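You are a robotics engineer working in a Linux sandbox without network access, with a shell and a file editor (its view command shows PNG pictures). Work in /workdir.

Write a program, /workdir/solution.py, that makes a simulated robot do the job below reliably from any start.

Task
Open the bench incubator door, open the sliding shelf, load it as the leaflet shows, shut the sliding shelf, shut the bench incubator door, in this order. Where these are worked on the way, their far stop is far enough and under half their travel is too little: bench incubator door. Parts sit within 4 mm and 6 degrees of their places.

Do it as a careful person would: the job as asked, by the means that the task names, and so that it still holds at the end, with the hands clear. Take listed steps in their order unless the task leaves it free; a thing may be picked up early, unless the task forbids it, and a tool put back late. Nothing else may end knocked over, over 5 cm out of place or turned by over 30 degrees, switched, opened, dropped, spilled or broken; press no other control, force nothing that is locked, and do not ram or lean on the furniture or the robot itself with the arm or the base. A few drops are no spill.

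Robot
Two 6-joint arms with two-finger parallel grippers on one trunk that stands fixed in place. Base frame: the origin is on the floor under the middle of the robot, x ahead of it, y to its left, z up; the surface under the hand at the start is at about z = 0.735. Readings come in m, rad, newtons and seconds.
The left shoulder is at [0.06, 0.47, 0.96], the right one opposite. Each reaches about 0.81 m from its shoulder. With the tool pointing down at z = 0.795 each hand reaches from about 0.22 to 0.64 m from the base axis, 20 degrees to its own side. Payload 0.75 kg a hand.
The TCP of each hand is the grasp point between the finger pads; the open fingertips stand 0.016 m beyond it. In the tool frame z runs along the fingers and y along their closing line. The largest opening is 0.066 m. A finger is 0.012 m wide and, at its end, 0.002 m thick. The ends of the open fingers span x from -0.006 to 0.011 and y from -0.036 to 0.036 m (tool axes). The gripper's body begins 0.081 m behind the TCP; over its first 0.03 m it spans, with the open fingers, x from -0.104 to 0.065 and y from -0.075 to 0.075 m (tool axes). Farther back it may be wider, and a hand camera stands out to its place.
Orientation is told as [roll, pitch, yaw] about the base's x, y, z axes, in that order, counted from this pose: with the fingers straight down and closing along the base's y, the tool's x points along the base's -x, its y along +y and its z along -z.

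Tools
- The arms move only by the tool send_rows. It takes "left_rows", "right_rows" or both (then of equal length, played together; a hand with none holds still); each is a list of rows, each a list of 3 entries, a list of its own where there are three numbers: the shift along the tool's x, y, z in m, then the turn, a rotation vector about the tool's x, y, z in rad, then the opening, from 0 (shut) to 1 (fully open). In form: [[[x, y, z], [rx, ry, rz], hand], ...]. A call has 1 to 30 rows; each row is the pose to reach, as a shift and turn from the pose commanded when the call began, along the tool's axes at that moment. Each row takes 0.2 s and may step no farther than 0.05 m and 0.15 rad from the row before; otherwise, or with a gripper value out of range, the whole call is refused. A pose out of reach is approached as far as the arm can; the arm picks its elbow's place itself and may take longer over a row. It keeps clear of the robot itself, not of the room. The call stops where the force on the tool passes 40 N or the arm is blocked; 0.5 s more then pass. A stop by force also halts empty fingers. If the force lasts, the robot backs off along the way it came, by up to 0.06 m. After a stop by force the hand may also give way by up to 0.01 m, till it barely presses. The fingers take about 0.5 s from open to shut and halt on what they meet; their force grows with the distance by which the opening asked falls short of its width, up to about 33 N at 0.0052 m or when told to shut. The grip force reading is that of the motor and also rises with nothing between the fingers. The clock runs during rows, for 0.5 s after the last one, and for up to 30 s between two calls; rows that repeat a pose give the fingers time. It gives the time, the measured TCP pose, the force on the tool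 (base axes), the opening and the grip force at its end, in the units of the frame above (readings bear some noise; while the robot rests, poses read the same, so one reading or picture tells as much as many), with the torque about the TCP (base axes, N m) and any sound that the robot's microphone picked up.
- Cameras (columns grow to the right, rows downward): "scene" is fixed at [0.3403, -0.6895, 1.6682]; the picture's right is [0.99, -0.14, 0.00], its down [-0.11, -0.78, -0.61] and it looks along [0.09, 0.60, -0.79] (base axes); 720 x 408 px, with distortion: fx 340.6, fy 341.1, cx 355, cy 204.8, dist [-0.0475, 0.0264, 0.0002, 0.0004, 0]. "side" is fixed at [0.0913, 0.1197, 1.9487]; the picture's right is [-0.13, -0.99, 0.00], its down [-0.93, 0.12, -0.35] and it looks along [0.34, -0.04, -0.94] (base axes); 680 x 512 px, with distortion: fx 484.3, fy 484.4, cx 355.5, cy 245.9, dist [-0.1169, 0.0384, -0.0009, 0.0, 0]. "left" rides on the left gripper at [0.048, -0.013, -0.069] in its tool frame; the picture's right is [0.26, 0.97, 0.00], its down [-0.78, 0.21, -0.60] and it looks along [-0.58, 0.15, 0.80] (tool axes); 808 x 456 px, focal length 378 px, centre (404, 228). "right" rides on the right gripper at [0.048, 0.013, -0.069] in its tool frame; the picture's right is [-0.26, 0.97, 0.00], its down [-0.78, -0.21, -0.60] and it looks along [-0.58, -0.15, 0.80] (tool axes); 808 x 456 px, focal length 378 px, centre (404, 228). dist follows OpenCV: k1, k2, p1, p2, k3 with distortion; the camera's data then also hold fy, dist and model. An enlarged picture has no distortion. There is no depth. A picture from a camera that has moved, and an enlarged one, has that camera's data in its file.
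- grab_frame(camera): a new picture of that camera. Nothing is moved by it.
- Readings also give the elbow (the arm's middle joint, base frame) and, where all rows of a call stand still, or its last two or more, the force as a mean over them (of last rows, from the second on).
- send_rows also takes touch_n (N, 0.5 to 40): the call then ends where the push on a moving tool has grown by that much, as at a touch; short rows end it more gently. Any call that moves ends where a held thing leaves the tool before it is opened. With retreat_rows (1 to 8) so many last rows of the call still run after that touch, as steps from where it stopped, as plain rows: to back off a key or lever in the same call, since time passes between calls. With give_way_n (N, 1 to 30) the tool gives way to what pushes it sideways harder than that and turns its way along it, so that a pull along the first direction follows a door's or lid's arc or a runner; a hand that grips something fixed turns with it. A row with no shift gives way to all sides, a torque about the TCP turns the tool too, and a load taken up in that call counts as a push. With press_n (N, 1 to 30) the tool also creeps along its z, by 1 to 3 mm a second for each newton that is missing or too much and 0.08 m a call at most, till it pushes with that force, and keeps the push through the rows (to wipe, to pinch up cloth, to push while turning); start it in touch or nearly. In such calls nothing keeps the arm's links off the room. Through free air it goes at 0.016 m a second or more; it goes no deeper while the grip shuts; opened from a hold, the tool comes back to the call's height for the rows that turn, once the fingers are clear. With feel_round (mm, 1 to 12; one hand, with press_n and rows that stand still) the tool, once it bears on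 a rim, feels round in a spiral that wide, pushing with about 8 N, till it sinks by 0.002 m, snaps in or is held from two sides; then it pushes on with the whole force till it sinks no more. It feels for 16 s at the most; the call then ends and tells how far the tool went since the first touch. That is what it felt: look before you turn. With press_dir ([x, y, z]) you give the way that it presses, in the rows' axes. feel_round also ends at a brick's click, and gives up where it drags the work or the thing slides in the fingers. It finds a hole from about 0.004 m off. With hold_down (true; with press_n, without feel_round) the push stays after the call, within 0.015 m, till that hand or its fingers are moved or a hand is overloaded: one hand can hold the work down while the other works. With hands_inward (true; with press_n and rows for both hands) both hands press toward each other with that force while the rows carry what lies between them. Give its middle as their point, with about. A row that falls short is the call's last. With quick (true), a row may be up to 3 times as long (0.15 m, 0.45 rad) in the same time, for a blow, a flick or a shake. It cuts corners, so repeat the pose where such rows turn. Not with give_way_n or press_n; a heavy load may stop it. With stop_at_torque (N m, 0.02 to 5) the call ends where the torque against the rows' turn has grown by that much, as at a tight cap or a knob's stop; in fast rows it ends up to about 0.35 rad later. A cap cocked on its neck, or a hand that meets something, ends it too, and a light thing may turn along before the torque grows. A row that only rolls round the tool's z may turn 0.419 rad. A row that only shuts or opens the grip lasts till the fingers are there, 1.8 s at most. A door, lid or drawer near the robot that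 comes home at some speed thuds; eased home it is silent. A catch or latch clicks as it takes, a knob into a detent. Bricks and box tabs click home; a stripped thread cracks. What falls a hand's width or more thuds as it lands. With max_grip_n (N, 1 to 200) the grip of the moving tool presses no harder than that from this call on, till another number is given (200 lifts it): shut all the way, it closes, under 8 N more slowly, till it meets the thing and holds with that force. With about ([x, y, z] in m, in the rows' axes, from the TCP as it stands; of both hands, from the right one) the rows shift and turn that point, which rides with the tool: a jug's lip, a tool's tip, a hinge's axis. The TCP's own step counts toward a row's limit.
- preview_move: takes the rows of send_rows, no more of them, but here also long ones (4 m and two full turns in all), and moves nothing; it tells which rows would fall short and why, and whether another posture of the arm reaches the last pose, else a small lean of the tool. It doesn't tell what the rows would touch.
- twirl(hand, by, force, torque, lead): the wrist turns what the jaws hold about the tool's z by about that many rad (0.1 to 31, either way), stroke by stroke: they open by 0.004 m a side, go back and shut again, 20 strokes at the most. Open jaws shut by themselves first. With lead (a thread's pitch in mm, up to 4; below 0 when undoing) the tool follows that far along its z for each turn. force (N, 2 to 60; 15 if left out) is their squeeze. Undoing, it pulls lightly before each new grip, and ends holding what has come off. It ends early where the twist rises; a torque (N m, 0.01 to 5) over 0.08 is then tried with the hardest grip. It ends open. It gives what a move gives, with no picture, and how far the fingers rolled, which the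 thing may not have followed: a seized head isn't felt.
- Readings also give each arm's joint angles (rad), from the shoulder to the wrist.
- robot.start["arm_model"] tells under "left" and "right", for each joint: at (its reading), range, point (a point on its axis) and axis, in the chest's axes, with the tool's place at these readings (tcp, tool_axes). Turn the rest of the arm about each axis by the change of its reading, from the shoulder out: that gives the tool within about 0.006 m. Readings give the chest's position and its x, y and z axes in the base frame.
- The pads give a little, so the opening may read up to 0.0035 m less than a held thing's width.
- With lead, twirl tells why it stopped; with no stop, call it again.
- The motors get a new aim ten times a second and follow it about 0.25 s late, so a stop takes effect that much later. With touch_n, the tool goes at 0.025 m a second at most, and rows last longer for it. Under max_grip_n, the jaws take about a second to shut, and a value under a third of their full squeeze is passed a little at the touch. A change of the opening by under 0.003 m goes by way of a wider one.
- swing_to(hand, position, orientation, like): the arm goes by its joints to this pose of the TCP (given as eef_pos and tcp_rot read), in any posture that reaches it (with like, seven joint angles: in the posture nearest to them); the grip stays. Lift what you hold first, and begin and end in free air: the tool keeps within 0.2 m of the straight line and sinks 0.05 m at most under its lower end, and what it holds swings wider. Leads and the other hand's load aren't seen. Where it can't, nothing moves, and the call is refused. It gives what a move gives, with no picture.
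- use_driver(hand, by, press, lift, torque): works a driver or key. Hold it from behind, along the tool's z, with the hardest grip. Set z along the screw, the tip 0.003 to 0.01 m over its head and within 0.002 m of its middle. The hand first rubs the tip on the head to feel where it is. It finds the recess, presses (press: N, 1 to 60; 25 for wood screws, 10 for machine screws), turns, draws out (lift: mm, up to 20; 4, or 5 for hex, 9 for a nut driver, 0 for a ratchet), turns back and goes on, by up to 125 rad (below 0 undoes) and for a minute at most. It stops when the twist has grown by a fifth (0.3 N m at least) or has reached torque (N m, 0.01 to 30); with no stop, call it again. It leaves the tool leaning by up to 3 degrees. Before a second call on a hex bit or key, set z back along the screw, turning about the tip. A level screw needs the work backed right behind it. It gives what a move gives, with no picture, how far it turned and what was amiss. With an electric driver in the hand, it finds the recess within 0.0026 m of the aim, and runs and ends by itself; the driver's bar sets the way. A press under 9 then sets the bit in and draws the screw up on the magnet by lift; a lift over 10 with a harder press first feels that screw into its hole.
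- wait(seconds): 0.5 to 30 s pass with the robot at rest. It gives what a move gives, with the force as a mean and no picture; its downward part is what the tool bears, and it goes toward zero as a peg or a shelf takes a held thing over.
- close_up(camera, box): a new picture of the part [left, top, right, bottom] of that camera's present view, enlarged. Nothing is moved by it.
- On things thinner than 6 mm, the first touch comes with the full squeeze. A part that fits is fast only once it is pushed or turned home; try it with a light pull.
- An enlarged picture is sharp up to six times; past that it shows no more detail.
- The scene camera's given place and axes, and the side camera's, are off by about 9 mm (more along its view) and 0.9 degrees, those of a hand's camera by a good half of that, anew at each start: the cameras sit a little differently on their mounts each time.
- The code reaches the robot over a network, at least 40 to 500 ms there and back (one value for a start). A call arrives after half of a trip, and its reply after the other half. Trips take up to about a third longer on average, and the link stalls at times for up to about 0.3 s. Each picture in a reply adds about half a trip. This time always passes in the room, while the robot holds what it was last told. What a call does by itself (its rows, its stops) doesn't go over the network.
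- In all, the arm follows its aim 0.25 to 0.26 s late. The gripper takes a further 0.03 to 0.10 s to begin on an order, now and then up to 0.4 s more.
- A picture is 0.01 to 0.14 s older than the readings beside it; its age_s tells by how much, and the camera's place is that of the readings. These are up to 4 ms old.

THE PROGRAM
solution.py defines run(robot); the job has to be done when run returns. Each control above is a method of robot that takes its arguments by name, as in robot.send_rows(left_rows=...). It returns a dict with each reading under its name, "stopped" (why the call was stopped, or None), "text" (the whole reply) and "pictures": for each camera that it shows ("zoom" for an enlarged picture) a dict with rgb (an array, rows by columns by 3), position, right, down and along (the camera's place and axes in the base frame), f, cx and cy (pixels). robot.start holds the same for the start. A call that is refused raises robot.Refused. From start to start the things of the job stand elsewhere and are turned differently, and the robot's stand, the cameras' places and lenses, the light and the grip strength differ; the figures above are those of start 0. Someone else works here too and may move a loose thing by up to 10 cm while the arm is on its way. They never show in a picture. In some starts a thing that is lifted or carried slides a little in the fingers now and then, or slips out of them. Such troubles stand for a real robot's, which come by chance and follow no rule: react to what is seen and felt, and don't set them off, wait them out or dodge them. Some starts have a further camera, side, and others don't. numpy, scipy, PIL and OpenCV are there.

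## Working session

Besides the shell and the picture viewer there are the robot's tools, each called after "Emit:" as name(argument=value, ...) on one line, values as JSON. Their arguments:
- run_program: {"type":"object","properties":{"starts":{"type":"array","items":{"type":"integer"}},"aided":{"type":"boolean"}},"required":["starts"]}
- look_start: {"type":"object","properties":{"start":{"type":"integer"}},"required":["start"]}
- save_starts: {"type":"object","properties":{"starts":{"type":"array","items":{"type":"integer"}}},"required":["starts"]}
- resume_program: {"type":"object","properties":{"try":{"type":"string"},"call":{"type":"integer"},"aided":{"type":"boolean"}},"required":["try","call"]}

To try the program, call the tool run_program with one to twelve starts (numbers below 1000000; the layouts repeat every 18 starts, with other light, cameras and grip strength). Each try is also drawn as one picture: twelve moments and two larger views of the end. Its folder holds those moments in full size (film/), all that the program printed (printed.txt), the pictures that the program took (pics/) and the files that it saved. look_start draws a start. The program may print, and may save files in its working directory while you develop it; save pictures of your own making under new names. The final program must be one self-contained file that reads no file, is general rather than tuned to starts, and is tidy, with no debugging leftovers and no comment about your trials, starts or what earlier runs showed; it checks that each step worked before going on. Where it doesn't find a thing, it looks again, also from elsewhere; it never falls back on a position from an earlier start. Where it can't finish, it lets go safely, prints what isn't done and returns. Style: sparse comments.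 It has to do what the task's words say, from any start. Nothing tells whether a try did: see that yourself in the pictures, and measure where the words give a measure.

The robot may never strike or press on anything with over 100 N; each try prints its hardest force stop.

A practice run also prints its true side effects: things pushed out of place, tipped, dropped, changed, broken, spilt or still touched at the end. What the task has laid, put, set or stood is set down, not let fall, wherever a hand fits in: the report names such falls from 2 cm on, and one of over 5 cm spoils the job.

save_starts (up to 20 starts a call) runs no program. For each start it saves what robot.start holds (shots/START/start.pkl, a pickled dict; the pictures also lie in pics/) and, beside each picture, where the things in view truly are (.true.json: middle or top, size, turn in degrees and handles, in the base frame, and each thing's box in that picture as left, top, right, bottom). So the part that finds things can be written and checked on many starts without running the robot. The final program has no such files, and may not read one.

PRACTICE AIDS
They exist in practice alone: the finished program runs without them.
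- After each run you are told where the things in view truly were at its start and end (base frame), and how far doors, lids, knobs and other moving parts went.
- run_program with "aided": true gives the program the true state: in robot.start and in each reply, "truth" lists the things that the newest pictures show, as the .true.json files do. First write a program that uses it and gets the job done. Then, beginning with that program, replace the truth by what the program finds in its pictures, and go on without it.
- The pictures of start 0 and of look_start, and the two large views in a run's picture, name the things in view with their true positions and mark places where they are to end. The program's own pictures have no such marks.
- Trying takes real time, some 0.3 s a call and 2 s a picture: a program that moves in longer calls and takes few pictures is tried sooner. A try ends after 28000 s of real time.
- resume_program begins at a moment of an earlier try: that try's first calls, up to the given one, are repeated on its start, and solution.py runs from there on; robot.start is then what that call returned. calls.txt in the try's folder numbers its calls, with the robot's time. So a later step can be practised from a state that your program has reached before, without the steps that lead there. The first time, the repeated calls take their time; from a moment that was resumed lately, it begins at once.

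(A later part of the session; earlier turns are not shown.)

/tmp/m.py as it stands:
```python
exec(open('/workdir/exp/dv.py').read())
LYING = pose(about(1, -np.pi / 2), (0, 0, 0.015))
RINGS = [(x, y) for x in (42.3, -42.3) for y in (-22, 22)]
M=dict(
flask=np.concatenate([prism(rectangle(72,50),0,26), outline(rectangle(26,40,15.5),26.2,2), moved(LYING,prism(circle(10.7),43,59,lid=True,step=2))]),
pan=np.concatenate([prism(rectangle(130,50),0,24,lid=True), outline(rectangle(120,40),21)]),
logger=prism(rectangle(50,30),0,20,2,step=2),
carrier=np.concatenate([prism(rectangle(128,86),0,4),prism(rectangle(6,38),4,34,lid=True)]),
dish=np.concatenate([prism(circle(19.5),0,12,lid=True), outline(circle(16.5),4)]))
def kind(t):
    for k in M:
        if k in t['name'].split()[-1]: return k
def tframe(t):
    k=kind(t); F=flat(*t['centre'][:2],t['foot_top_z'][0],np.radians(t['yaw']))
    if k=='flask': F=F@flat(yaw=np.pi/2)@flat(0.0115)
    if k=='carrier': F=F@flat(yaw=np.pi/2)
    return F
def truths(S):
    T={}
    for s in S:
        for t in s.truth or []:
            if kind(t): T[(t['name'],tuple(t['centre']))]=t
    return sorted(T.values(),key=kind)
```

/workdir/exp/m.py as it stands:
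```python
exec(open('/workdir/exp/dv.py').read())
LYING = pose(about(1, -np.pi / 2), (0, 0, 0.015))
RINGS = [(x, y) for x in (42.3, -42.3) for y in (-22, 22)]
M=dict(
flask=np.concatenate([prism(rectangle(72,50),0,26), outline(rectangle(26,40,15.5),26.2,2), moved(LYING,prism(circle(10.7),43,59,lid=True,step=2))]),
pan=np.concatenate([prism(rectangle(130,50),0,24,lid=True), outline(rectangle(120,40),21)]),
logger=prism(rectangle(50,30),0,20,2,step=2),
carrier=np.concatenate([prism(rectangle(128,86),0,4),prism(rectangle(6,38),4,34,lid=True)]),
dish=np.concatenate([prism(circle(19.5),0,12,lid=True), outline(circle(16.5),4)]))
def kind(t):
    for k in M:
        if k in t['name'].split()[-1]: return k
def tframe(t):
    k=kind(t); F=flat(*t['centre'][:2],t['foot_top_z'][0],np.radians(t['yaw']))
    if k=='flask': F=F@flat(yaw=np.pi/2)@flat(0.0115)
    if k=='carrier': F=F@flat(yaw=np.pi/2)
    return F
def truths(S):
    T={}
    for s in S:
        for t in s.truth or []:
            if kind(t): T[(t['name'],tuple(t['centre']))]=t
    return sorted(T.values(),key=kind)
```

```bash
cd /workdir; cat src/i_job.py src/z_dev.py
```

```text
# ---------------------------------------------------------------- the job

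SURVEY = ((0.33, 0.99, 1.2, 0.15), (0.29, 1.04, 0.1, -0.4), (0.26, 0.95, -0.4, 0.0),
          (0.37, 1.04, -1.4, -0.15), (0.42, 1.05, -2.7, 0.15))
DOOR_HOLD = flat(-0.047, 0.31, 0.179) @ pose(DOWN) @ flat(-PAD)
SHELF_HOLD = flat(-0.108, 0.031, 0.0245) @ pose(about(1, -0.9) @ DOWN) @ flat(-PAD, 0, -0.008)
RELAY_AREA = block((-310, -150), (-170, 200), (0, 50))


class Job:
    def __init__(self, robot):
        link = Link(robot)
        self.hands = self.left, self.right = Hand(link, "left"), Hand(link, "right")
        self.left.other, self.right.other = self.right, self.left
        self.bench, self.seats, self.shots = None, leaflet(), []

    def sweep(self):
        shots = []
        self.right.follow(self.right.angles(self.right.rest), 0.045)
        for hand in self.hands:
            for row, y in enumerate((0.01, 0.15, 0.29, 0.43)):
                for x, z, yaw, lean in SURVEY[::(-1) ** (row + 1)]:
                    q = hand.angles(flat(x, hand.side * y, z, hand.side * (yaw + 0.2 * row - 0.3))
                                    @ pose(about(1, lean) @ DOWN))
                    if hand.allows(q, 0.04):
                        hand.follow(q, 0.045)
                        shots.append(hand.look())
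            hand.follow(hand.angles(hand.rest), 0.045)
        return shots

    def survey(self):
        self.shots += self.sweep()
        calibration = Calibration(self.hands, self.shots)
        bench = self.take_stock()
        calibration.level([(thing.kind.edges, thing.frame, TABLE + thing.kind.raised) for thing in bench.things],
                          bench.furniture())
        bench = self.take_stock()
        flasks = join(*[thing.solid for thing in bench.things if thing.kind.raised]).reshape(-1, 3) * 1000
        bench.tray = block(*np.c_[flasks.min(0) - 20, flasks.max(0) + 20][:2], (0, flasks[:, 2].min()))
        self.bench = self.left.bench = self.right.bench = bench

    def take_stock(self):
        cabinet = find_cabinet(self.shots)
        if cabinet is None:
            raise Retry("the incubator was not found")
        bench = Bench(cabinet)
        for kind, count in STOCK.items():
            fits = spot(kind, self.shots, TABLE + kind.raised, bench.furniture(), most=count + 1)
            fits.sort(key=lambda fit: -fit.support)
            dbg('found', kind.name, [(round(float(f.score), 2), round(float(f.support), 2)) for f in fits])  # DEV
            if len(fits) < count or fits[count - 1].support < GOOD_FIT:
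                raise Retry(f"a {kind.name} was not found")
            bench.things += [Thing(kind, fit.frame) for fit in fits[:count]]
        return bench

    def swing_door(self, hand, angles):
        """Lead the door by its handle through these angles, till it stays behind."""
        bench = self.bench
        hand.opening = 0.036
        hold = bench.door_at(bench.angle) @ DOOR_HOLD
        hand.travel(shifted(hold, 0.06 * UP))
        hand.reach(hold)
        hand.grip(0)
        start = bench.angle - bench.bearing(hand.tool)
        try:
            if not 0.008 < hand.gap < 0.015:
                raise Retry("the grip missed the door's handle")
            for before, angle in itertools.pairwise([bench.angle, *angles]):
                arc = [bench.door_at(step) @ DOOR_HOLD for step in np.linspace(before, angle, 12)[1:]]
                hand.follow(hand.angles(arc), 0.012)
                dbg('   door', np.degrees([angle, start + bench.bearing(hand.tool)]), hand.link.readings[hand.name + '_wrist_force'])  # DEV
                if (angle - start - bench.bearing(hand.tool)) * np.sign(angle - before) > 0.013 and angle != angles[0]:
                    break
        finally:
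            bench.angle = start + bench.bearing(hand.tool)
            hand.release(0.036, 0.05)
            self.see_door(hand)

    def see_door(self, hand):
        bench = self.bench
        frame = bench.door_at(bench.angle)
        for shot in itertools.islice(hand.views(carry(frame, DOOR_EDGES[DOOR_EDGES[:, 0, 1] > 0.2, 0])), 3):
            fit = Fit(DOOR_EDGES, frame, [shot], [0, 0, 0, 0, 0, 0.06], bench.solids())
            dbg('   see door', round(fit.support, 2), fit.count, np.degrees([bench.angle, bench.angle + fit.change[5]]), moving())  # DEV
            if fit.support > GOOD_FIT:
                bench.angle += fit.change[5]
                return

    def halfway(self):
        """The angle of the door at which its handle is as near to one arm as to the other."""
        return min(np.linspace(0.3, 1.2, 30), key=lambda angle: abs((self.bench.door_at(angle) @ DOOR_HOLD)[1, 3]))

    def open_door(self):
        if self.bench.angle < self.halfway() - 0.1:
            self.swing_door(self.left, [self.halfway()])
        self.swing_door(self.right, np.radians(np.arange(78, 96, 0.7)))
        if self.bench.angle < np.radians(78):
            raise Retry("the door is not open far enough")

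    def shut_door(self):
        if self.bench.angle > self.halfway() + 0.1:
            self.swing_door(self.right, [self.halfway()])
        self.swing_door(self.left, np.radians(np.arange(1.5, -3, -0.7)))
        if self.bench.angle > np.radians(1):
            raise Retry("the door is not shut")

    def slide_shelf(self, places):
        """Lead the shelf by its handle through these places, till it stays behind."""
        bench, hand = self.bench, self.left
        hand.opening = 0.03
        hold = bench.deck @ SHELF_HOLD
        hand.travel(hold @ flat(z=-0.05))
        hand.reach(hold)
        hand.grip(0)
        start, way = hand.tool[0, 3], np.sign(places[-1] - places[0])
        try:
            if not 0.005 < hand.gap < 0.013:
                raise Retry("the grip missed the shelf's handle")
            for place in places:
                hand.line(bench.deck @ flat(bench.out - place) @ SHELF_HOLD, 0.008)
                dbg('   shelf', place, bench.out + start - hand.tool[0, 3], hand.link.readings[hand.name + '_wrist_force'])  # DEV
                if (place - bench.out - start + hand.tool[0, 3]) * way > 0.006 and place != places[0]:
                    break
        finally:
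            bench.slide(bench.deck @ flat(hand.tool[0, 3] - start))
            hand.release(0.03, 0.045)
            self.see_shelf()

    def see_shelf(self):
        bench = self.bench
        shots = list(itertools.islice(self.left.views(carry(bench.deck, SHELF_EDGES[::20, 0] + 0.002 * UP)), 3))
        fit = Fit(SHELF_EDGES, bench.deck, shots, [0.012, 0.004, 0.003, 0, 0, 0.012], bench.solids())
        dbg('   see shelf', len(shots), round(fit.support, 2), fit.count, fit.change * 1e3, off(None, fit.frame), moving())  # DEV
        if fit.support > GOOD_FIT:
            bench.slide(fit.frame)

    def open_shelf(self):
        self.slide_shelf(SHELF_OUT + np.array([-0.008, -0.003, 0.001]))
        if self.bench.out < SHELF_OUT - 0.005:
            raise Retry("the shelf is not out far enough")

    def shut_shelf(self):
        self.slide_shelf(np.arange(0.005, -0.02, -0.003))
        if self.bench.out > 0.003:
            raise Retry("the shelf is not shut")

    def loose(self, *kinds):
        return [thing for kind in kinds for thing in self.bench.things if thing.kind is kind and not thing.seated]

    def carry_out(self, move):
        say(move)  # DEV
        if move.cost > TOUCHING:
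            raise Retry(f"there is no way to move the {move.thing.kind.name}")
        move.arm.pick(move.thing, move.grasp)
        if move.spot is not None:
            move.arm.set_down(move.spot)
            self.seek_lost()

    def goal_of(self, thing, bench):
        return next(seat for seat in self.seats if seat.kind is thing.kind and not seat.thing).goal(bench)

    def make_room(self):
        """Move aside what the open door and shelf would cover, unless that is easier once the door is open."""
        bench, later = self.bench, self.bench.opened(SHELF_OUT)
        keep_clear = join(later.fittings(), carry(bench.cabinet, RELAY_AREA))
        self.seek_lost()
        for thing in self.loose(*STOCK) * 2:
            goal = self.goal_of(thing, later)
            if (in_the_open(thing.kind, thing.frame[None], keep_clear)[0]
                    and (thing.kind.raised or Router(self.hands, thing, goal, later, later).here.min() < 40)):
                continue
            move, put_off = (Router(self.hands, thing, goal, now, later, keep_clear).relay()
                             for now in (bench, bench.opened(0)))
            if move.cost < min(TOUCHING, put_off.cost + 20):
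                self.carry_out(move)

    def next_move(self, seat):
        """The best carry toward filling a seat. What lies astray on the shelf is dealt with first."""
        bench = self.bench
        astray = [thing for thing in self.loose(*STOCK) if bench.on_shelf(thing)]
        for thing in astray:
            if thing.kind is not seat.kind:
                return Router(self.hands, thing, self.goal_of(thing, bench), bench, bench).relay()
        if astray and seat.kind is PAN:
            return Move(0, astray[0], (self.left, PAN_PINCH))
        routers = [Router(self.hands, thing, seat.goal(bench), bench, bench) for thing in astray or self.loose(seat.kind)]
        move = min((router.direct() for router in routers), key=lambda move: move.cost)
        if seat.kind is PAN:
            move.spot = seat.goal(bench)
        if move.cost > min(TOUCHING, routers[0].there.min() + 40):
            move = min([move] + [router.relay() for router in routers], key=lambda move: move.cost)
        return move

    def fill(self, seat):
        for _ in range(8):
            self.seek_lost()
            move = self.next_move(seat)
            self.carry_out(move)
            if move.spot is None:
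                hand, frame = move.arm, move.arm.suited(seat.frame(self.bench))
                if seat.kind is PAN:
                    self.thread_pan(frame)
                else:
                    hand.bring(frame)
                hand.insert(seat, frame)
                if self.check(seat, move.thing, hand):
                    return
        raise Retry(f"the {seat.kind.name} does not get into its place")

    def thread_pan(self, frame):
        """Take the pinched pan, just above the guides, behind the posts to its seat."""
        hand = self.left
        ahead = [stop for stop in self.bench.deck @ PAN_WAY[1:] if stop[1, 3] < hand.thing.frame[1, 3] + 0.02]
        for stop in [*ahead, frame]:
            hand.line(hand.holding_at(stop, 0.017), 0.01)
            hand.see_load()
        hand.line(hand.holding_at(frame, 0.011), 0.008)

    def check(self, seat, thing, hand):
        """Look whether a thing sits flat in its seat."""
        bench, kind = self.bench, thing.kind
        shots = list(itertools.islice(hand.views(thing.points, thing), 2))
        fit = Fit(kind.edges, thing.frame, shots, [0.006, 0.006, 0.006, 0.12, 0.12, 0 if kind.round else 0.1],
                  bench.solids(thing))
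        frame = min(seat.frame(bench) @ kind.turns, key=lambda frame: abs(yaw_of(inverse(frame) @ fit.frame)))
        errors = (carry(fit.frame, kind.solid) - carry(frame, kind.solid)).reshape(-1, 3)
        dbg('    CHECK', round(fit.support, 2), fit.count, fit.change * 1e3, off(kind, fit.frame), 'seat', off(kind, frame), 'err', errors.mean(0) * 1e3, errors[:, 2].max() * 1e3)  # DEV
        thing.frame, thing.lost = fit.frame, fit.support < 0.6 * GOOD_FIT
        thing.seated = not thing.lost and norm(errors.mean(0)[:2]) < 0.003 and errors[:, 2].max() < 0.0045
        seat.thing = thing if thing.seated else None
        if thing.seated:
            thing.frame = seat.frame(bench) @ flat(*(inverse(seat.frame(bench)) @ fit.frame)[:2, 3], 0,
                                                   yaw_of(inverse(frame) @ fit.frame))
        return thing.seated

    def seek_lost(self):
        for thing in self.bench.things * 2:
            if thing.lost:
                self.seek(thing)

    def seek(self, thing):
        """Look for a thing, first where it was last and then all over the bench."""
        bench, kind, last = self.bench, thing.kind, thing.frame[:2, 3]
        places = sorted(itertools.product((0.3, 0.48), np.arange(-0.5, 0.6, 0.18)), key=lambda place: norm(place - last))
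        for place in np.array([last, *places]):
            hand = self.left if place[1] > bench.cabinet[1, 3] - 0.12 else self.right
            points = np.c_[circle(0.05, *place, 12), np.full(12, TABLE + 0.03)]
            points = np.vstack([points, points + 0.07 * UP])
            shots = list(itertools.islice(hand.views(points, thing, (0.24, 0.3)), 4))
            others = join(*[other.solid for other in bench.things if not other.lost])
            fits = [fit for floor in TABLE + np.array([0, TRAY_HEIGHT, 0.092, 0.114, 0.144])
                    for fit in spot(kind, shots, floor, join(bench.furniture(), others), place + [[-0.16], [0.16]])]
            fits = [fit for fit in fits if fit.support > GOOD_FIT and fit.count > 80
                    and clearance(carry(fit.frame, kind.solid)[None], others)[0] > -0.004]
            dbg('   SEEK', kind.name, place * 1e3, len(shots), [(f.frame[:3, 3] * 1e3, round(float(f.support), 2), f.count, off(kind, f.frame)) for f in fits])  # DEV
            if fits:
                thing.frame, thing.lost = max(fits, key=lambda fit: fit.support).frame, False
                return
        raise Retry(f"the {kind.name} cannot be found")

    def steps(self):
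        return [("looking over the bench", self.survey), ("making room for the door", self.make_room),
                ("opening the door", self.open_door), ("making room for the shelf", self.make_room),
                ("opening the shelf", self.open_shelf),
                *[(f"loading a {seat.kind.name}", lambda seat=seat: self.fill(seat)) for seat in self.seats],
                ("shutting the shelf", self.shut_shelf), ("shutting the door", self.shut_door),
                ("clearing the hands", self.left.park)]

    def insist(self, step):
        """Do a step, getting clear and starting afresh after each mishap. Returns the last one if it never works."""
        mishap = None
        for _ in range(5):
            try:
                if mishap and self.bench:
                    for hand in self.hands:
                        hand.recover()
                return step()
            except Retry as latest:
                mishap = latest
                dbg('!!!! RETRY', mishap)  # DEV
        return mishap


def run(robot):
    job = Job(robot)
    steps = job.steps()
    steps = restore(job, steps)  # DEV
    for number, (name, step) in enumerate(steps):
        checkpoint(job, name)  # DEV
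        mishap = job.insist(step)
        if mishap:
            print(f"Stopped while {name}: {mishap}. Not done:", ", ".join(name for name, _ in steps[number:]))
            return


import glob, os, pickle, time, traceback
_run = run
_DBG = []
_S = dict(base=0, step=0, truth=[], job=None, t=0)
def dbg(*a):
    with open('dbg.txt', 'a') as f, np.printoptions(precision=1, suppress=True, linewidth=200, legacy='1.25'):
        print(f'[{_S["base"] + len(_DBG)}]', *[round(float(x), 4) if isinstance(x, float) else x for x in a], file=f)
def _to_truth():
    c = _S['job'].bench.cabinet
    return flat(0.51, round(c[1, 3] / 0.05) * 0.05, c[2, 3]) @ inverse(c)
def off(kind, frame):
    if not _S['truth'] or not _S['job'].bench: return ''
    F = _to_truth() @ frame
    if kind is None:
        o = [t['now'] for t in _S['truth'] if t['name'] == 'sliding shelf']
        return (F[:3, 3] - [0.6287 - o[0], round(F[1, 3] / 0.05) * 0.05, 0.823]) * 1e3 if o else ''
    T = [t for t in _S['truth'] if 'size' in t and 'centre' in t and t['name'].split()[-1] == kind.name.split()[-1]]
    if not T: return ''
    P = kind.solid.reshape(-1, 3); c = carry(F, (P.min(0) + P.max(0)) / 2); t = min(T, key=lambda t: norm(c - t['centre']))
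    yaw = np.radians(t['yaw'] + 90 * (kind.name[-5:] in ('flask', 'rrier')))
    return f"{((c - t['centre']) * 1e3).round(1).tolist()} {0 if kind.round else np.degrees(wrap(yaw_of(F) - yaw, np.pi)):.1f}deg tilt{t['tilt']}"
def moving(): return [t['now'] for t in _S['truth'] if 'now' in t]
def say(m): dbg('  MOVE', m.thing.kind.name, m.arm.name, round(m.cost), m.grasp.args, m.thing.frame[:2, 3] * 1e3, None if m.spot is None else (m.spot[:2, 3] * 1e3, round(float(yaw_of(m.spot)), 2)))
def checkpoint(job, name):
    job.left.link.call('wait', seconds=0.5)
    dbg('==== STEP', _S['step'], name, 't', _S['t'], 'cpu', round(time.process_time()))
    b = job.bench
    if b:
        pickle.dump({a.name: (a.offsets, a.mount, a.given_mount) for a in job.hands}, open('cal.pkl', 'wb'))
        pickle.dump(dict(step=_S['step'], bench={k: v for k, v in vars(b).items() if k != 'things'}, things=[(t.kind.name, t.frame) for t in b.things],
                         seats=[b.things.index(s.thing) if s.thing else None for s in job.seats],
                         hands=[{k: getattr(h, k) for k in ('offsets', 'mount', 'given_mount', 'opening')} for h in job.hands], start=_S['start']),
                    open(f'state_{_S["base"] + len(_DBG)}_{_S["t"]}.pkl', 'wb'))
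    _S['step'] += 1
def restore(job, steps):
    _S['job'] = job; st = _S.get('state')
    if st:
        b = job.bench = job.left.bench = job.right.bench = Bench(st['bench']['cabinet']); vars(b).update(st['bench'])
        b.things = [Thing({k.name: k for k in STOCK}[n], f) for n, f in st['things']]
        for s, i in zip(job.seats, st['seats']): s.thing = None if i is None else b.things[i]
        for s in job.seats:
            if s.thing: s.thing.seated = True
        job.left.link.call('wait', seconds=0.5)
        for h, v in zip(job.hands, st['hands']): vars(h).update(v); h.aimed = h.q; h.open_shot = h.look()
        _S['step'] = st['step']
    steps = steps[_S['step']:globals().get('LAST_STEP')]
    return experiment(job, steps) or [] if 'experiment' in globals() else steps
def _strip(r):
    r = dict(r); r['pictures'] = {c: {a: b for a, b in p.items() if a != 'rgb'} for c, p in r.get('pictures', {}).items()}
    return r
class _Spy:
    def __init__(s, robot):
        s._r = robot; s.start = robot.start; s.Refused = robot.Refused; s.last = _strip(robot.start)
        if robot.start.get('time_s', 1) > 0:
            f = min(sorted(glob.glob('/workdir/runs/*_' + os.getcwd().split('_')[-1] + '/state_*.pkl'))[::-1], key=lambda f: abs(float(f[:-4].split('_')[-1]) - robot.start['time_s']))
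            _S['base'] = int(f.split('_')[-2]); _S['state'] = pickle.load(open(f, 'rb')); s.start = _S['state']['start']; dbg('resumed', f, robot.start['time_s'])
        _S['start'] = _strip(s.start)
    def __getattr__(s, name):
        def f(**k):
            try: r = getattr(s._r, name)(**k)
            except s.Refused as e:
                _DBG.append(dict(name=name, args=k, reply={'pictures': {}}, read=s.last)); dbg('REFUSED', name, e); raise
            if 'time_s' in r: s.last = _strip(r); _S['t'] = r['time_s']
            if r.get('truth'): _S['truth'] = r['truth']
            _DBG.append(dict(name=name, args=k, reply=_strip(r), read=s.last))
            odd = [l for l in r['text'].split('\n') if not l.startswith(('time_s', 'left_', 'right_', 'chest', 'left joints', 'right joints', 'taken', 'head pan', 'stops so far')) and 'times; it has' not in l]
            if odd: dbg('REPLY', odd)
            return r
        return f
def run(robot):
    try: _run(_Spy(robot)); checkpoint(_S['job'], 'END')
    except Exception:
        dbg(traceback.format_exc()); print("CRASH")
    finally:
        dbg('cpu', time.process_time())
        pickle.dump((_S['start'], _DBG), open('log.pkl', 'wb'))
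```

```bash
cd /workdir; cat src/c_vision.py; cat exp/mock.py; cat mk.sh lg ed.py exp/tc.py
```

```text
# ---------------------------------------------------------------- pictures

class Shot:
    """A picture of a hand camera with the place it was taken from."""

    def __init__(self, arm, picture):
        self.arm, self.rgb, self.gap = arm, picture["rgb"], arm.gap
        self.focal, self.centre = picture["f"], np.array([picture["cx"], picture["cy"]]) - 0.5
        self.given = given_camera(picture)
        self.given_mount = inverse(arm.read_pose()) @ self.given
        self.locate()

    def stand(self, tool):
        self.tool, self.camera = tool, tool @ self.arm.mount
        self.eye = self.camera[:3, 3]
        return self

    def locate(self):
        self.read = self.arm.angles(self.given @ inverse(self.arm.given_mount))
        self.stand(self.arm.forward(self.read + self.arm.offsets))
        self.free = np.zeros(self.rgb.shape[:2], np.uint8)
        self.free[3:-3, 3:-3] = 1
        for finger in fingers(self.gap)[::2]:
            hull = cv2.convexHull(self.project(carry(self.tool, finger)).astype(np.int32))
            cv2.fillConvexPoly(self.free, hull, 0)
            cv2.polylines(self.free, [hull], True, 0, 9)

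    def project(self, points):
        local = (points - self.eye) @ self.camera[:3, :3]
        return local[..., :2] / np.maximum(local[..., 2:], 0.002) * self.focal + self.centre

    def rays(self, pixels):
        return unit(np.c_[(pixels - self.centre) / self.focal, np.ones(len(pixels))])

    def on_level(self, pixels, height):
        rays = self.rays(pixels) @ self.camera[:3, :3].T
        return self.eye + rays * (height - self.eye[2]) / np.minimum(rays[:, 2:], -0.01)

    def shows(self, points, blockers=join()):
        pixels = np.clip(self.project(points), 0, np.array(self.free.shape[::-1]) - 1).astype(int)
        seen = self.free[pixels[:, 1], pixels[:, 0]] > 0
        seen[seen] = ~hidden(self.eye, points[seen], blockers)
        return seen

    def colours(self, pixels):
        pixels = pixels.astype(np.float32)
        return cv2.remap(self.rgb, pixels[..., 0], pixels[..., 1], cv2.INTER_LINEAR,
                         borderMode=cv2.BORDER_REPLICATE).astype(np.float32)


def edge(first, last, one, other, rim=True, radius=0.0, step=3.0):
    """Samples along an edge (mm): point, tangent, both faces' normals, (silhouette only, rounding), tint."""
    first, last = np.array(first, float), np.array(last, float)
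    count = max(1, round(norm(last - first) / step))
    points = first + (last - first) * (np.arange(count)[:, None] + 0.5) / count
    return np.array([[point / 1000, unit(last - first), one, other, (rim, radius / 1000, 0), (0, 0, 0)]
                     for point in points])


def tinted(tint, *edges):
    """Edges whose inside differs from their outside in this direction of colour."""
    edges = np.concatenate(edges)
    edges[:, 5] = tint
    return edges


def prism(corners, low, high, radius=0.0, step=3.0, lid=False):
    """Edges of an upright prism. Only its silhouette counts, and with lid its whole top outline."""
    corners = np.array(corners, float)
    sides = unit(np.roll(corners, -1, 0) - corners)
    normals = np.c_[sides[:, 1], -sides[:, 0], np.zeros(len(corners))]
    mitres = (normals + np.roll(normals, 1, 0))[:, :2]
    corners = corners - 2 * radius * mitres / norm(mitres)[:, None] ** 2
    low, high, parts = low + radius, high - radius, []
    for a, b, normal, before in zip(corners, np.roll(corners, -1, 0), normals, np.roll(normals, 1, 0)):
        parts.append(edge([*a, high], [*b, high], (0, 0, 1), normal, not lid, radius, step))
        if high > low:
            parts.append(edge([*a, low], [*b, low], (0, 0, -1), normal, True, radius, step))
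            parts.append(edge([*a, low], [*a, high], normal, before, True, radius, step))
    return np.concatenate(parts)


def outline(corners, height, step=3.0):
    return prism(corners, height, height, step=step, lid=True)


def rectangle(length, width, x=0.0, y=0.0):
    return np.array([(-1, -1), (1, -1), (1, 1), (-1, 1)]) * [length / 2, width / 2] + [x, y]


def circle(radius, x=0.0, y=0.0, count=36):
    angles = np.arange(count) * 2 * np.pi / count
    return np.c_[np.cos(angles), np.sin(angles)] * radius / np.cos(np.pi / count) + [x, y]


def moved(frame, edges):
    out = edges.copy()
    out[:, :4] = edges[:, :4] @ frame[:3, :3].T
    out[:, 0] += frame[:3, 3]
    return out


def trace(edges, shots, basis, reach, blockers):
    """Contrast across each visible edge sample, and how the sample moves as the basis frame is twisted."""
    steps = np.arange(-reach - 1, reach + 2)
    profiles, effects = [np.zeros((0, 2 * reach + 1))], [np.zeros((0, 6))]
    for shot in shots:
        facing = (edges[:, 2:4] * (shot.eye - edges[:, :1])).sum(2) > 0
        seen = edges[np.where(edges[:, 4, 0] > 0, facing[:, 0] != facing[:, 1], facing.any(1))]
        seen = seen[shot.shows(seen[:, 0], blockers)]
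        sight = unit(seen[:, 0] - shot.eye)
        across = np.cross(seen[:, 1], sight)
        seen, across = seen[norm(across) > 0.3], unit(across[norm(across) > 0.3])
        if not len(seen):
            continue
        across *= np.where((across * (seen[:, 2] + seen[:, 3])).sum(1, keepdims=True) < 0, -1, 1)
        points = seen[:, 0] + across * seen[:, 4, 1:2]
        pixels = shot.project(points)
        along = unit(shot.project(points + 1e-4 * seen[:, 1]) - pixels)
        normal = along[:, ::-1] * [1, -1]
        scale = ((shot.project(points + 1e-4 * across) - pixels) * normal).sum(1, keepdims=True) / 1e-4
        line = pixels[:, None] + (normal * np.sign(scale))[:, None] * steps[:, None]
        strip = sum(shot.colours(line + along[:, None] * aside) for aside in (-2, -1, 0, 1, 2)) / 5
        change = strip[:, :-2] - strip[:, 2:]
        profiles.append(np.where(seen[:, 5:].any(2), (change * seen[:, 5:]).sum(2).clip(0), norm(change)))
        effects.append(np.abs(scale) * np.c_[across @ basis[:3, :3],
                                             np.cross(points - basis[:3, 3], across) @ basis[:3, :3]])
    return np.concatenate(profiles), np.concatenate(effects)


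def nearest_peaks(profiles, expected, width):
    """For each profile, the place of the clearest peak near the expected one, and its weight."""
    before, here, after = profiles[:, :-2], profiles[:, 1:-1], profiles[:, 2:]
    places = np.arange(here.shape[1]) - here.shape[1] // 2 + (after - before) / np.maximum(
        2 * (2 * here - before - after), 1e-6)
    weights = ((here >= before) & (here > after)) * here ** 2 / (here ** 2 + 12 ** 2)
    weights = weights / (1 + ((places - expected[:, None]) / width) ** 2) ** 2
    best = (np.arange(len(here)), weights.argmax(1))
    return np.where(weights[best] > 0, places[best], 0), weights[best]


class Fit:
    """The pose near a guess at which a model's edges match the pictures.

    spread gives how far off the guess may be (three shifts, three turns) in the axes of basis.
    """

    def __init__(self, edges, guess, shots, spread, blockers=join(), basis=None):
        self.frame, self.basis = guess, guess if basis is None else basis
        self.spread, self.change = np.array(spread, float) + 1e-7, np.zeros(6)
        profiles, effects = trace(moved(guess, edges), shots, self.basis, 36, blockers)
        self.count, self.support = len(effects), 0.0
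        if self.count < 12:
            return
        self.shift(self.search(profiles, effects))
        for widths in ((2.5, 2, 1.5), (1.5, 1.2, 1.2)):
            profiles, effects = trace(moved(self.frame, edges), shots, self.basis, 5, blockers)
            step, prior = np.zeros(6), np.diag(9 / self.spread ** 2)
            for width in widths:
                places, weights = nearest_peaks(profiles, effects @ step, width)
                self.firmness = effects.T * weights @ effects
                self.pull = effects.T * weights @ places
                step = np.linalg.solve(self.firmness + prior, self.pull - prior @ self.change)
            self.pull -= self.firmness @ step
            self.shift(step)
        self.count, mean = len(weights), weights.sum() / (len(weights) + 5)
        sides = np.c_[effects[:, :2], -effects[:, :2]].argmax(1)
        by_side = (np.bincount(sides, weights, 4) + 5 * mean) / (np.bincount(sides, minlength=4) + 5)
        self.support = np.sqrt(mean * min(mean, 2 * by_side.min()))

    def shift(self, step):
        after = self.basis @ twist(step)
        self.frame, self.basis = after @ inverse(self.basis) @ self.frame, after
        self.change += step

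    def search(self, profiles, effects):
        random = np.random.default_rng(0)
        some = random.permutation(len(effects))[:350]
        profiles, effects = profiles[some], effects[some].astype(np.float32)
        crests = (profiles >= ndimage.maximum_filter1d(profiles, 3)) * profiles / (profiles + 30) * (profiles > 8)
        places = np.arange(crests.shape[1])
        best = np.zeros((1, 6))
        for size, width, count in ((1, 2.5, 3000), (0.25, 1.6, 1500), (0.08, 1.0, 800)):
            smooth = np.max([np.roll(crests, k, 1) * np.exp(-(k / width) ** 2 / 2) for k in range(-6, 7)], 0)
            smooth[:, [0, -1]] = 0.15
            trials = best[np.arange(count) % len(best)] + random.uniform(-size, size, (count, 6)) * self.spread
            trials = np.vstack([best, trials]).astype(np.float32)
            index = np.clip(trials @ effects.T + (len(places) / 2), 0, places[-1]).astype(np.int32)
            scores = smooth[np.arange(len(effects)), index].mean(1)
            scores *= 1 - 0.03 * ((trials / self.spread) ** 2).mean(1)
            best = trials[np.argsort(-scores)[:12]]
        return best[0].astype(float)
exec(open('/workdir/exp/m.py').read())
sys.path.insert(0,'/workdir'); import tr
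V=int(os.environ.get('V',0))
def dbg(*a):
    if V>1: print(*a)
def off(*a): return ''
def moving(): return ''
def say(m):
    ST['moves']+=1; ST['worst']=max(ST['worst'],m.cost)
    if V: print(f'{time.process_time():.0f}s',m.thing.kind.name,m.arm.name,round(m.cost),m.grasp.args,m.thing.frame[:2,3],None if m.spot is None else (m.spot[:2,3],round(yaw_of(m.spot),2)),flush=True)
def kind_of(t):
    return {'dish':DISH,'pan':PAN,'logger':LOGGER,'carrier':CARRIER}.get(kind(t)) or FLASKS['orange' if 'orange' in t['name'] else 'blue']
Hand.q=property(lambda s:getattr(s,'aimed',np.zeros(6)))
Hand.gap=property(lambda s:s.opening if s.opening>0 else s.next_gap)
def _play(s,path,**k): ST['rows']+=len(path)+5; s.aimed=path[-1]
Hand.play=_play
Hand.send=lambda s,o,**k:None
Hand.resync=lambda s:None
Hand.aim=lambda s,g,p:None
Hand.look=lambda s:(ST.__setitem__('pics',ST['pics']+1),s.open_shot.stand(s.tool))[1]
class Fit:
    def __init__(s,e,g,*a,**k): s.frame,s.support,s.count,s.change=g,.7,100,np.zeros(6)
_pick=Hand.pick
def pick(s,t,g): s.next_gap=g.width; _pick(s,t,g)
Hand.pick=pick
_sd=Hand.set_down
def sd(s,f): t=s.thing; _sd(s,f); t.frame=f
Hand.set_down=sd
def settle(s,seat,t,h): t.frame=seat.frame(s.bench); seat.thing=t; t.seated=True; return True
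_legs=Roadmap.search
def legs(s,n,m):
    t=time.process_time(); r=_legs(s,n,m)
    if V and (m<.02 or time.process_time()-t>1): print('      search',m,len(r),round(time.process_time()-t,1),s.at_ends*1e3)
    if r: ST['margin']=min(ST['margin'],m)
    return r
Roadmap.search=legs
def mkjob(n):
    global ST; ST=dict(rows=0,pics=0,moves=0,worst=0,margin=1)
    st=start(n); J=Job(FR(st)); T=tr.truth(n); y0=[t for t in T if 'door' in t['name']][0]['pivot'][1]+.17
    b=Bench(flat(.51,y0,.735)); b.things=[Thing(kind_of(t),tframe(t)) for t in T if kind(t)]
    fl=join(*[t.solid for t in b.things if t.kind in FLASKS.values()]).reshape(-1,3)*1000
    b.tray=block(*np.c_[fl.min(0)-20,fl.max(0)+20][:2],(0,759))
    J.bench=J.left.bench=J.right.bench=b
    for h in J.hands: h.aimed=h.angles(h.rest); h.open_shot=Shot(h,st['pictures'][h.name]); h.next_gap=.011
    return J
def whole(n):
    J=mkjob(n); t=time.process_time()
    def g():
        for h in J.hands: h.next_gap=.011
    try:
        K=int(os.environ.get('K',0))
        if K:
            b=J.bench; b.angle=DOOR_OPEN; b.deck=b.deck_at(.2)
            for s in J.seats[:K]: settle(J,s,J.loose(s.kind)[0],None)
            for s in J.seats[K:]: J.fill(s)
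            raise Retry('ok')
        J.make_room(); g(); J.open_door(); J.bench.angle=DOOR_OPEN; J.make_room(); g(); J.open_shelf()
        for s in J.seats: J.fill(s)
        g(); J.slide_shelf([.005,0]); J.shut_door(); r='ok'
    except Retry as e: r=e
    print(n,r,ST,round(time.process_time()-t),flush=True)
Job.open_door=lambda s:(s.swing_door(s.left,[s.halfway()]),s.swing_door(s.right,[DOOR_OPEN]))
if __name__=='__main__':
    for n in sys.argv[1:]: whole(int(n))
#!/bin/bash
# mk.sh [extra.py | 'python line' ...] : builds the development solution
cd /workdir; cat src/*.py > solution.py
for f in "$@"; do if [ -f "$f" ]; then cat "$f" >> solution.py; else echo "$f" >> solution.py; fi; done
python3 -m py_compile solution.py && rm -rf __pycache__
#!/bin/bash
# lg RUNDIR : compact log
grep -v '^  File\|^    [a-z~^]\|^Traceback\|^      *[~^]' /workdir/runs/$1/dbg.txt | sed 's/  */ /g; s/array//g; s/\[ /[/g; s/ \]/]/g'
def sub(f, a, b, n=1):
    f='/workdir/src/'+f if '/' not in f else f
    s=open(f).read(); assert s.count(a)==n, (f, a, s.count(a)); open(f,'w').write(s.replace(a,b))
def between(f, a, b, new):
    f='/workdir/src/'+f if '/' not in f else f
    s=open(f).read(); assert s.count(a)==1,(a,s.count(a)); i=s.index(a); j=s.index(b,i+1) if b else len(s); open(f,'w').write(s[:i]+new+s[j:])
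# tc.py RUN first last : per-call hand poses/forces and montage of pictures
exec(open('/workdir/exp/m.py').read())
d=sys.argv[1]; a,b=int(sys.argv[2]),int(sys.argv[3]); A,S=load(d); st,L=loadrun('/workdir/runs/'+d)
base=int(open(f'/workdir/runs/{d}/dbg.txt').read().split(']')[0][1:]); base*=base>1
np.set_printoptions(precision=0)
for n in range(a,b+1):
    e=L[n-1-base]; h='right' if 'right' in str(e['args'])[:30] else 'left'; arm=A[h=='right']; arm.link.readings=e['read']
    if e['name']=='grab_frame': print(n,'pic',[t['now'] for t in e['reply'].get('truth') or [] if 'now' in t])
    else: print(n,e['name'][:5],h[0],arm.tool[:3,3]*1e3,arm.tool[:3,2]*100,np.array(e['read'][h+'_wrist_force']),round(arm.gap*1e3,1))
ims=[cv2.putText(cv2.resize(s.rgb,None,fx=.6,fy=.6,interpolation=cv2.INTER_AREA),str(s.call+base),(4,16),0,.6,(0,255,0)) for s in S if a<=s.call+base<=b]
if ims: save(grid(ims[:9],3))
```

```bash
cd /workdir; OMP_NUM_THREADS=1 python3 exp/tc.py 019_start4 225 262; ./lg 019_start4 | sed -n '/STEP 5/,$p' | cut -c1-190 | head -60
```

```text
225 send_ l [440. 139. 984.] [-27. -11. -96.] [-6.  3. -3.] 64.4
226 pic [79.8, 0.1989]
227 send_ l [432. 206. 893.] [ 50.  -1. -86.] [ 13. -12.  -4.] 16.1
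228 pic [79.8, 0.1989]
229 send_ l [434. 204. 861.] [ 51.  -1. -86.] [ 1. -4. 11.] 16.0
230 send_ l [435. 204. 861.] [ 51.  -2. -86.] [ 3. -4. 13.] 16.1
231 send_ l [435. 204. 860.] [ 51.  -2. -86.] [ 3. -2. 11.] 16.0
232 send_ l [434. 205. 860.] [ 51.  -1. -86.] [-1.  3. 10.] 2.5
233 send_ l [433. 206. 866.] [ 49.   1. -87.] [  1.   1. -12.] 2.6
234 pic [79.8, 0.1985]
235 send_ l [433. 206. 866.] [ 49.   1. -87.] [-3.  5. -3.] 2.6
236 send_ l [433. 207. 894.] [ 49.   1. -87.] [  0.   0. -12.] 2.6
237 pic [79.8, 0.1985]
238 send_ l [432. 207. 914.] [ 49.   1. -87.] [  1.  -1. -12.] 2.6
239 send_ l [446. 206. 958.] [ 55.   3. -84.] [  3.  -1. -11.] 2.6
240 send_ l [ 445.  195. 1027.] [ 54.  -4. -84.] [  0.  -2. -12.] 2.6
241 send_ l [ 335.  560. 1027.] [-10.  54. -83.] [14. -1. -1.] 2.6
242 send_ l [310. 583. 800.] [-16.  52. -84.] [ 4. -0.  7.] 2.6
243 pic [79.8, 0.1985]
244 send_ l [309. 584. 776.] [-15.  50. -86.] [ 4. -1.  6.] 2.6
245 send_ l [311. 586. 772.] [-14.  50. -86.] [-13.  -2.  14.] 2.6
246 send_ l [312. 586. 772.] [-14.  50. -86.] [ 1. -0.  0.] 2.6
247 send_ l [312. 586. 772.] [-14.  50. -86.] [ 0.  1. -2.] 16.3
248 send_ l [312. 585. 806.] [-14.  50. -86.] [ -2.   1. -12.] 16.3
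249 send_ r [ 269. -452. 1052.] [   1.   -0. -100.] [3. 1. 3.] 66.0
250 send_ l [367. 554. 887.] [ 24.  25. -94.] [ 2. -1. -9.] 16.3
251 send_ l [368. 554. 887.] [ 24.  25. -94.] [ 0.  1. -7.] 66.0
252 pic [79.8, 0.1984]
253 send_ l [298. 548. 873.] [  1.  23. -97.] [15.  2. -5.] 66.0
254 send_ l [370. 600. 793.] [   0.    0. -100.] [-12.  -6.   6.] 66.0
255 pic [79.8, 0.1984]
256 send_ l [378. 605. 759.] [   0.    0. -100.] [-10.  -5.   8.] 66.0
257 send_ l [380. 606. 759.] [   1.    0. -100.] [-13.  -6.   5.] 49.5
258 send_ l [381. 607. 772.] [   1.    0. -100.] [  6.   2. -12.] 49.5
259 pic [79.8, 0.1984]
260 send_ l [377. 590. 785.] [  -0.   -0. -100.] [ 12.   6. -13.] 49.5
261 send_ l [468. 439. 931.] [   1.    1. -100.] [ -1.   1. -12.] 49.5
262 send_ l [424. 168. 954.] [  -0.    2. -100.] [-16.  14.  -7.] 49.5
[202] ==== STEP 5 loading a pan t 473.1 cpu 42
[202] MOVE pan left 11 (50, 0, 12, 0, 0, 0.0, 0.0) [372.8 600.6] (([421.3, 139.6]), 1.57)
[205] fit pan 1 0.82 103 [1.5 -0. 0.9 0. -0. -3.9] off [0.4, -0.4, -0.5] 0.6deg tilt0
[207] fit pan 2 0.79 179 [-0. -0. 0. 0. -0. -0.4] off [0.4, -0.4, -0.5] 0.5deg tilt0
[208] reach [-1.7 -0.4 0.]
[209] gripped pan 0.0497 0.05
[211] load pan 0.71 76 [-2.3 0.6 1.8 -0.2 1.5 -4.6] 0.0497 [2.4, 0.8, -2.4] 0.0deg tilt0
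[216] load pan 0.74 74 [3.3 -0.5 -2.4 -0.7 1.8 2.3] 0.0497 [0.3, -0.5, 0.6] 0.8deg tilt1
[219] down 1.0717
[222] MOVE pan left 0 (2.4, 64, 23, 0.52, 1, 1.6, 0.0) [423.1 140.6] None
[226] fit pan 1 0.88 106 [-1.1 0.6 0.6 -0. -0. -2.8] off [0.3, -0.6, 1.1] 0.5deg tilt0
[228] fit pan 2 0.68 138 [-0.1 -0.1 -1.5 -0. -0. 1.2] off [0.2, -0.5, -0.4] 0.6deg tilt0
[229] reach [0.6 -1.8 3.3]
[230] reach [1.4 -1.9 3.1]
[232] gripped pan 0.0025 0.0024
[234] load pan 0.82 42 [-1.8 0.1 0.1 -32. 55.6 4.8] 0.0026 [-0.1, -1.5, 0.8] 0.5deg tilt2
[234] !!!! RETRY the hand has no room to set the pan down as it is held
[237] load pan 0.86 42 [-0. -0. 0.1 -22.3 -2.8 9.4] 0.0026 [-0.7, -1.2, 0.7] -0.2deg tilt4
[243] load pan 0.74 41 [0.4 -0.1 -0.5 -2. -42.2 9.2] 0.0026 [0.4, -1.4, 0.4] 0.4deg tilt4
[245] down -0.4113
[249] MOVE pan left 9 (50, 0, 12, 0, 0, 0.0, 0.0) [375. 601.6] (([421.3, 139.6]), 1.57)
[252] fit pan 1 0.82 108 [0.8 1.8 0.2 -0. -0. -0.9] off [0.1, 0.1, -0.3] 0.4deg tilt0
[255] fit pan 2 0.78 190 [-0. 0.1 -0.5 -0. -0. -2.6] off [0.0, 0.2, -0.8] 0.3deg tilt0
[256] reach [0.2 0.4 1.5]
[257] gripped pan 0.0495 0.05
[259] load pan 0.74 73 [-2.3 0.7 0.5 0.6 11.4 -4.9] 0.0495 [1.3, 0.5, -1.4] 0.6deg tilt0
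[264] load pan 0.81 73 [0.8 -0. -0.2 0.4 -7.2 -0.6] 0.0495 [-0.6, 1.2, -1.3] 0.2deg tilt1
[266] down -0.108
[269] MOVE pan left 0 (2.4, 64, 23, 0.52, 1, 1.6, 0.0) [420.2 138.9] None
[273] fit pan 1 0.91 108 [-0.3 -0.6 1.1 0. 0. -3.6] off [-0.6, -0.7, 0.4] 0.0deg tilt0
[275] fit pan 2 0.83 136 [-0.3 -0.2 -0.8 0. 0. 0.5] off [-0.3, -1.0, -0.4] 0.1deg tilt0
[276] reach [0.9 0.6 3.6]
[277] reach [1.3 0.3 3.4]
[279] gripped pan 0.002 0.0024
[281] load pan 0.83 40 [-0.7 0.2 -0.5 -22.3 12.9 7.3] 0.0019 [-1.2, -1.6, 1.1] 0.2deg tilt2
[283] load pan 0.83 42 [-1. -0.1 0.9 -29. 44.4 48.9] 0.0027 [-0.2, -1.1, 1.3] 0.8deg tilt3
[284] REPLY ['stopped in row 6 (left hand): the force on the tool passed its limit at 40 N (the readings are from after the stop); the commanded pose is now the measured one']
[284] !!!! RETRY the left arm was stopped: stopped in row 6 (left hand): the force on the tool passed its limit at 40 N (the readings are from after the stop); the commanded pose is now the 
[288] load pan 0.72 41 [1. -0.2 -0.2 -2.1 -52.9 -38.1] 0.0025 [0.2, -0.6, -0.6] 0.0deg tilt5
[295] load pan 0.78 41 [-0.2 -0. -0.3 -0.9 -9.1 9.4] 0.0025 [-0.1, -1.7, -0.2] -0.7deg tilt1
[297] down -0.5892
[301] MOVE pan left 9 (50, 0, 12, 0, 0, 0.0, 0.0) [373.9 600.7] (([421.3, 139.6]), 1.57)
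[304] fit pan 1 0.53 107 [-1.1 -3.1 -0.9 0. 0. 5.2] off [-0.2, 0.5, -1.7] 0.1deg tilt0
[306] fit pan 2 0.64 188 [0. 1.2 1. 0. 0. -2.8] off [0.3, -0.6, -0.7] -0.0deg tilt0
[307] reach [0.8 1.1 -0.1]
[308] gripped pan 0.0494 0.05
[310] load pan 0.76 74 [-2.2 0.7 1. 0.5 12.7 -2.6] 0.0494 [2.3, 1.0, -1.4] 0.3deg tilt0
[316] load pan 0.7 72 [2.3 -0.1 -0.4 0.3 -53.5 6.] 0.0494 [-0.3, -0.7, -0.4] -0.3deg tilt3
[319] down 19.4173
[319] !!!! RETRY the pan met something on its way down
[322] load pan 0.41 71 [-1.2 -0.1 -2.8 -0.4 -170.6 0.3] 0.0494 [0.0, -1.8, 2.0] 0.4deg tilt15
[327] load pan 0.64 69 [2.3 1.4 -1. 1.2 -71.4 -0.9] 0.0495 [1.5, -0.0, 8.9] 0.1deg tilt5
[330] down 8.0476
[330] !!!! RETRY the pan met something on its way down
[333] load pan 0.61 69 [0.2 -0.1 0.9 1.8 -31.8 -1.7] 0.0495 [1.0, -0.0, 7.1] -0.5deg tilt0
[336] load pan 0.58 69 [-0.1 0.2 -1.6 0.8 43.4 2.6] 0.0495 [1.3, -1.0, 8.8] -0.3deg tilt2
[339] REPLY ['stopped in row 2 (left hand): the force on the tool passed its limit at 40 N (the readings are from after the stop); the commanded pose is now the measured one']
[339] !!!! RETRY the left arm was stopped: stopped in row 2 (left hand): the force on the tool passed its limit at 40 N (the readings are from after the stop); the commanded pose is now the 
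[340] ==== STEP 6 END t 730.8 cpu 50
[340] cpu 49.9432
```

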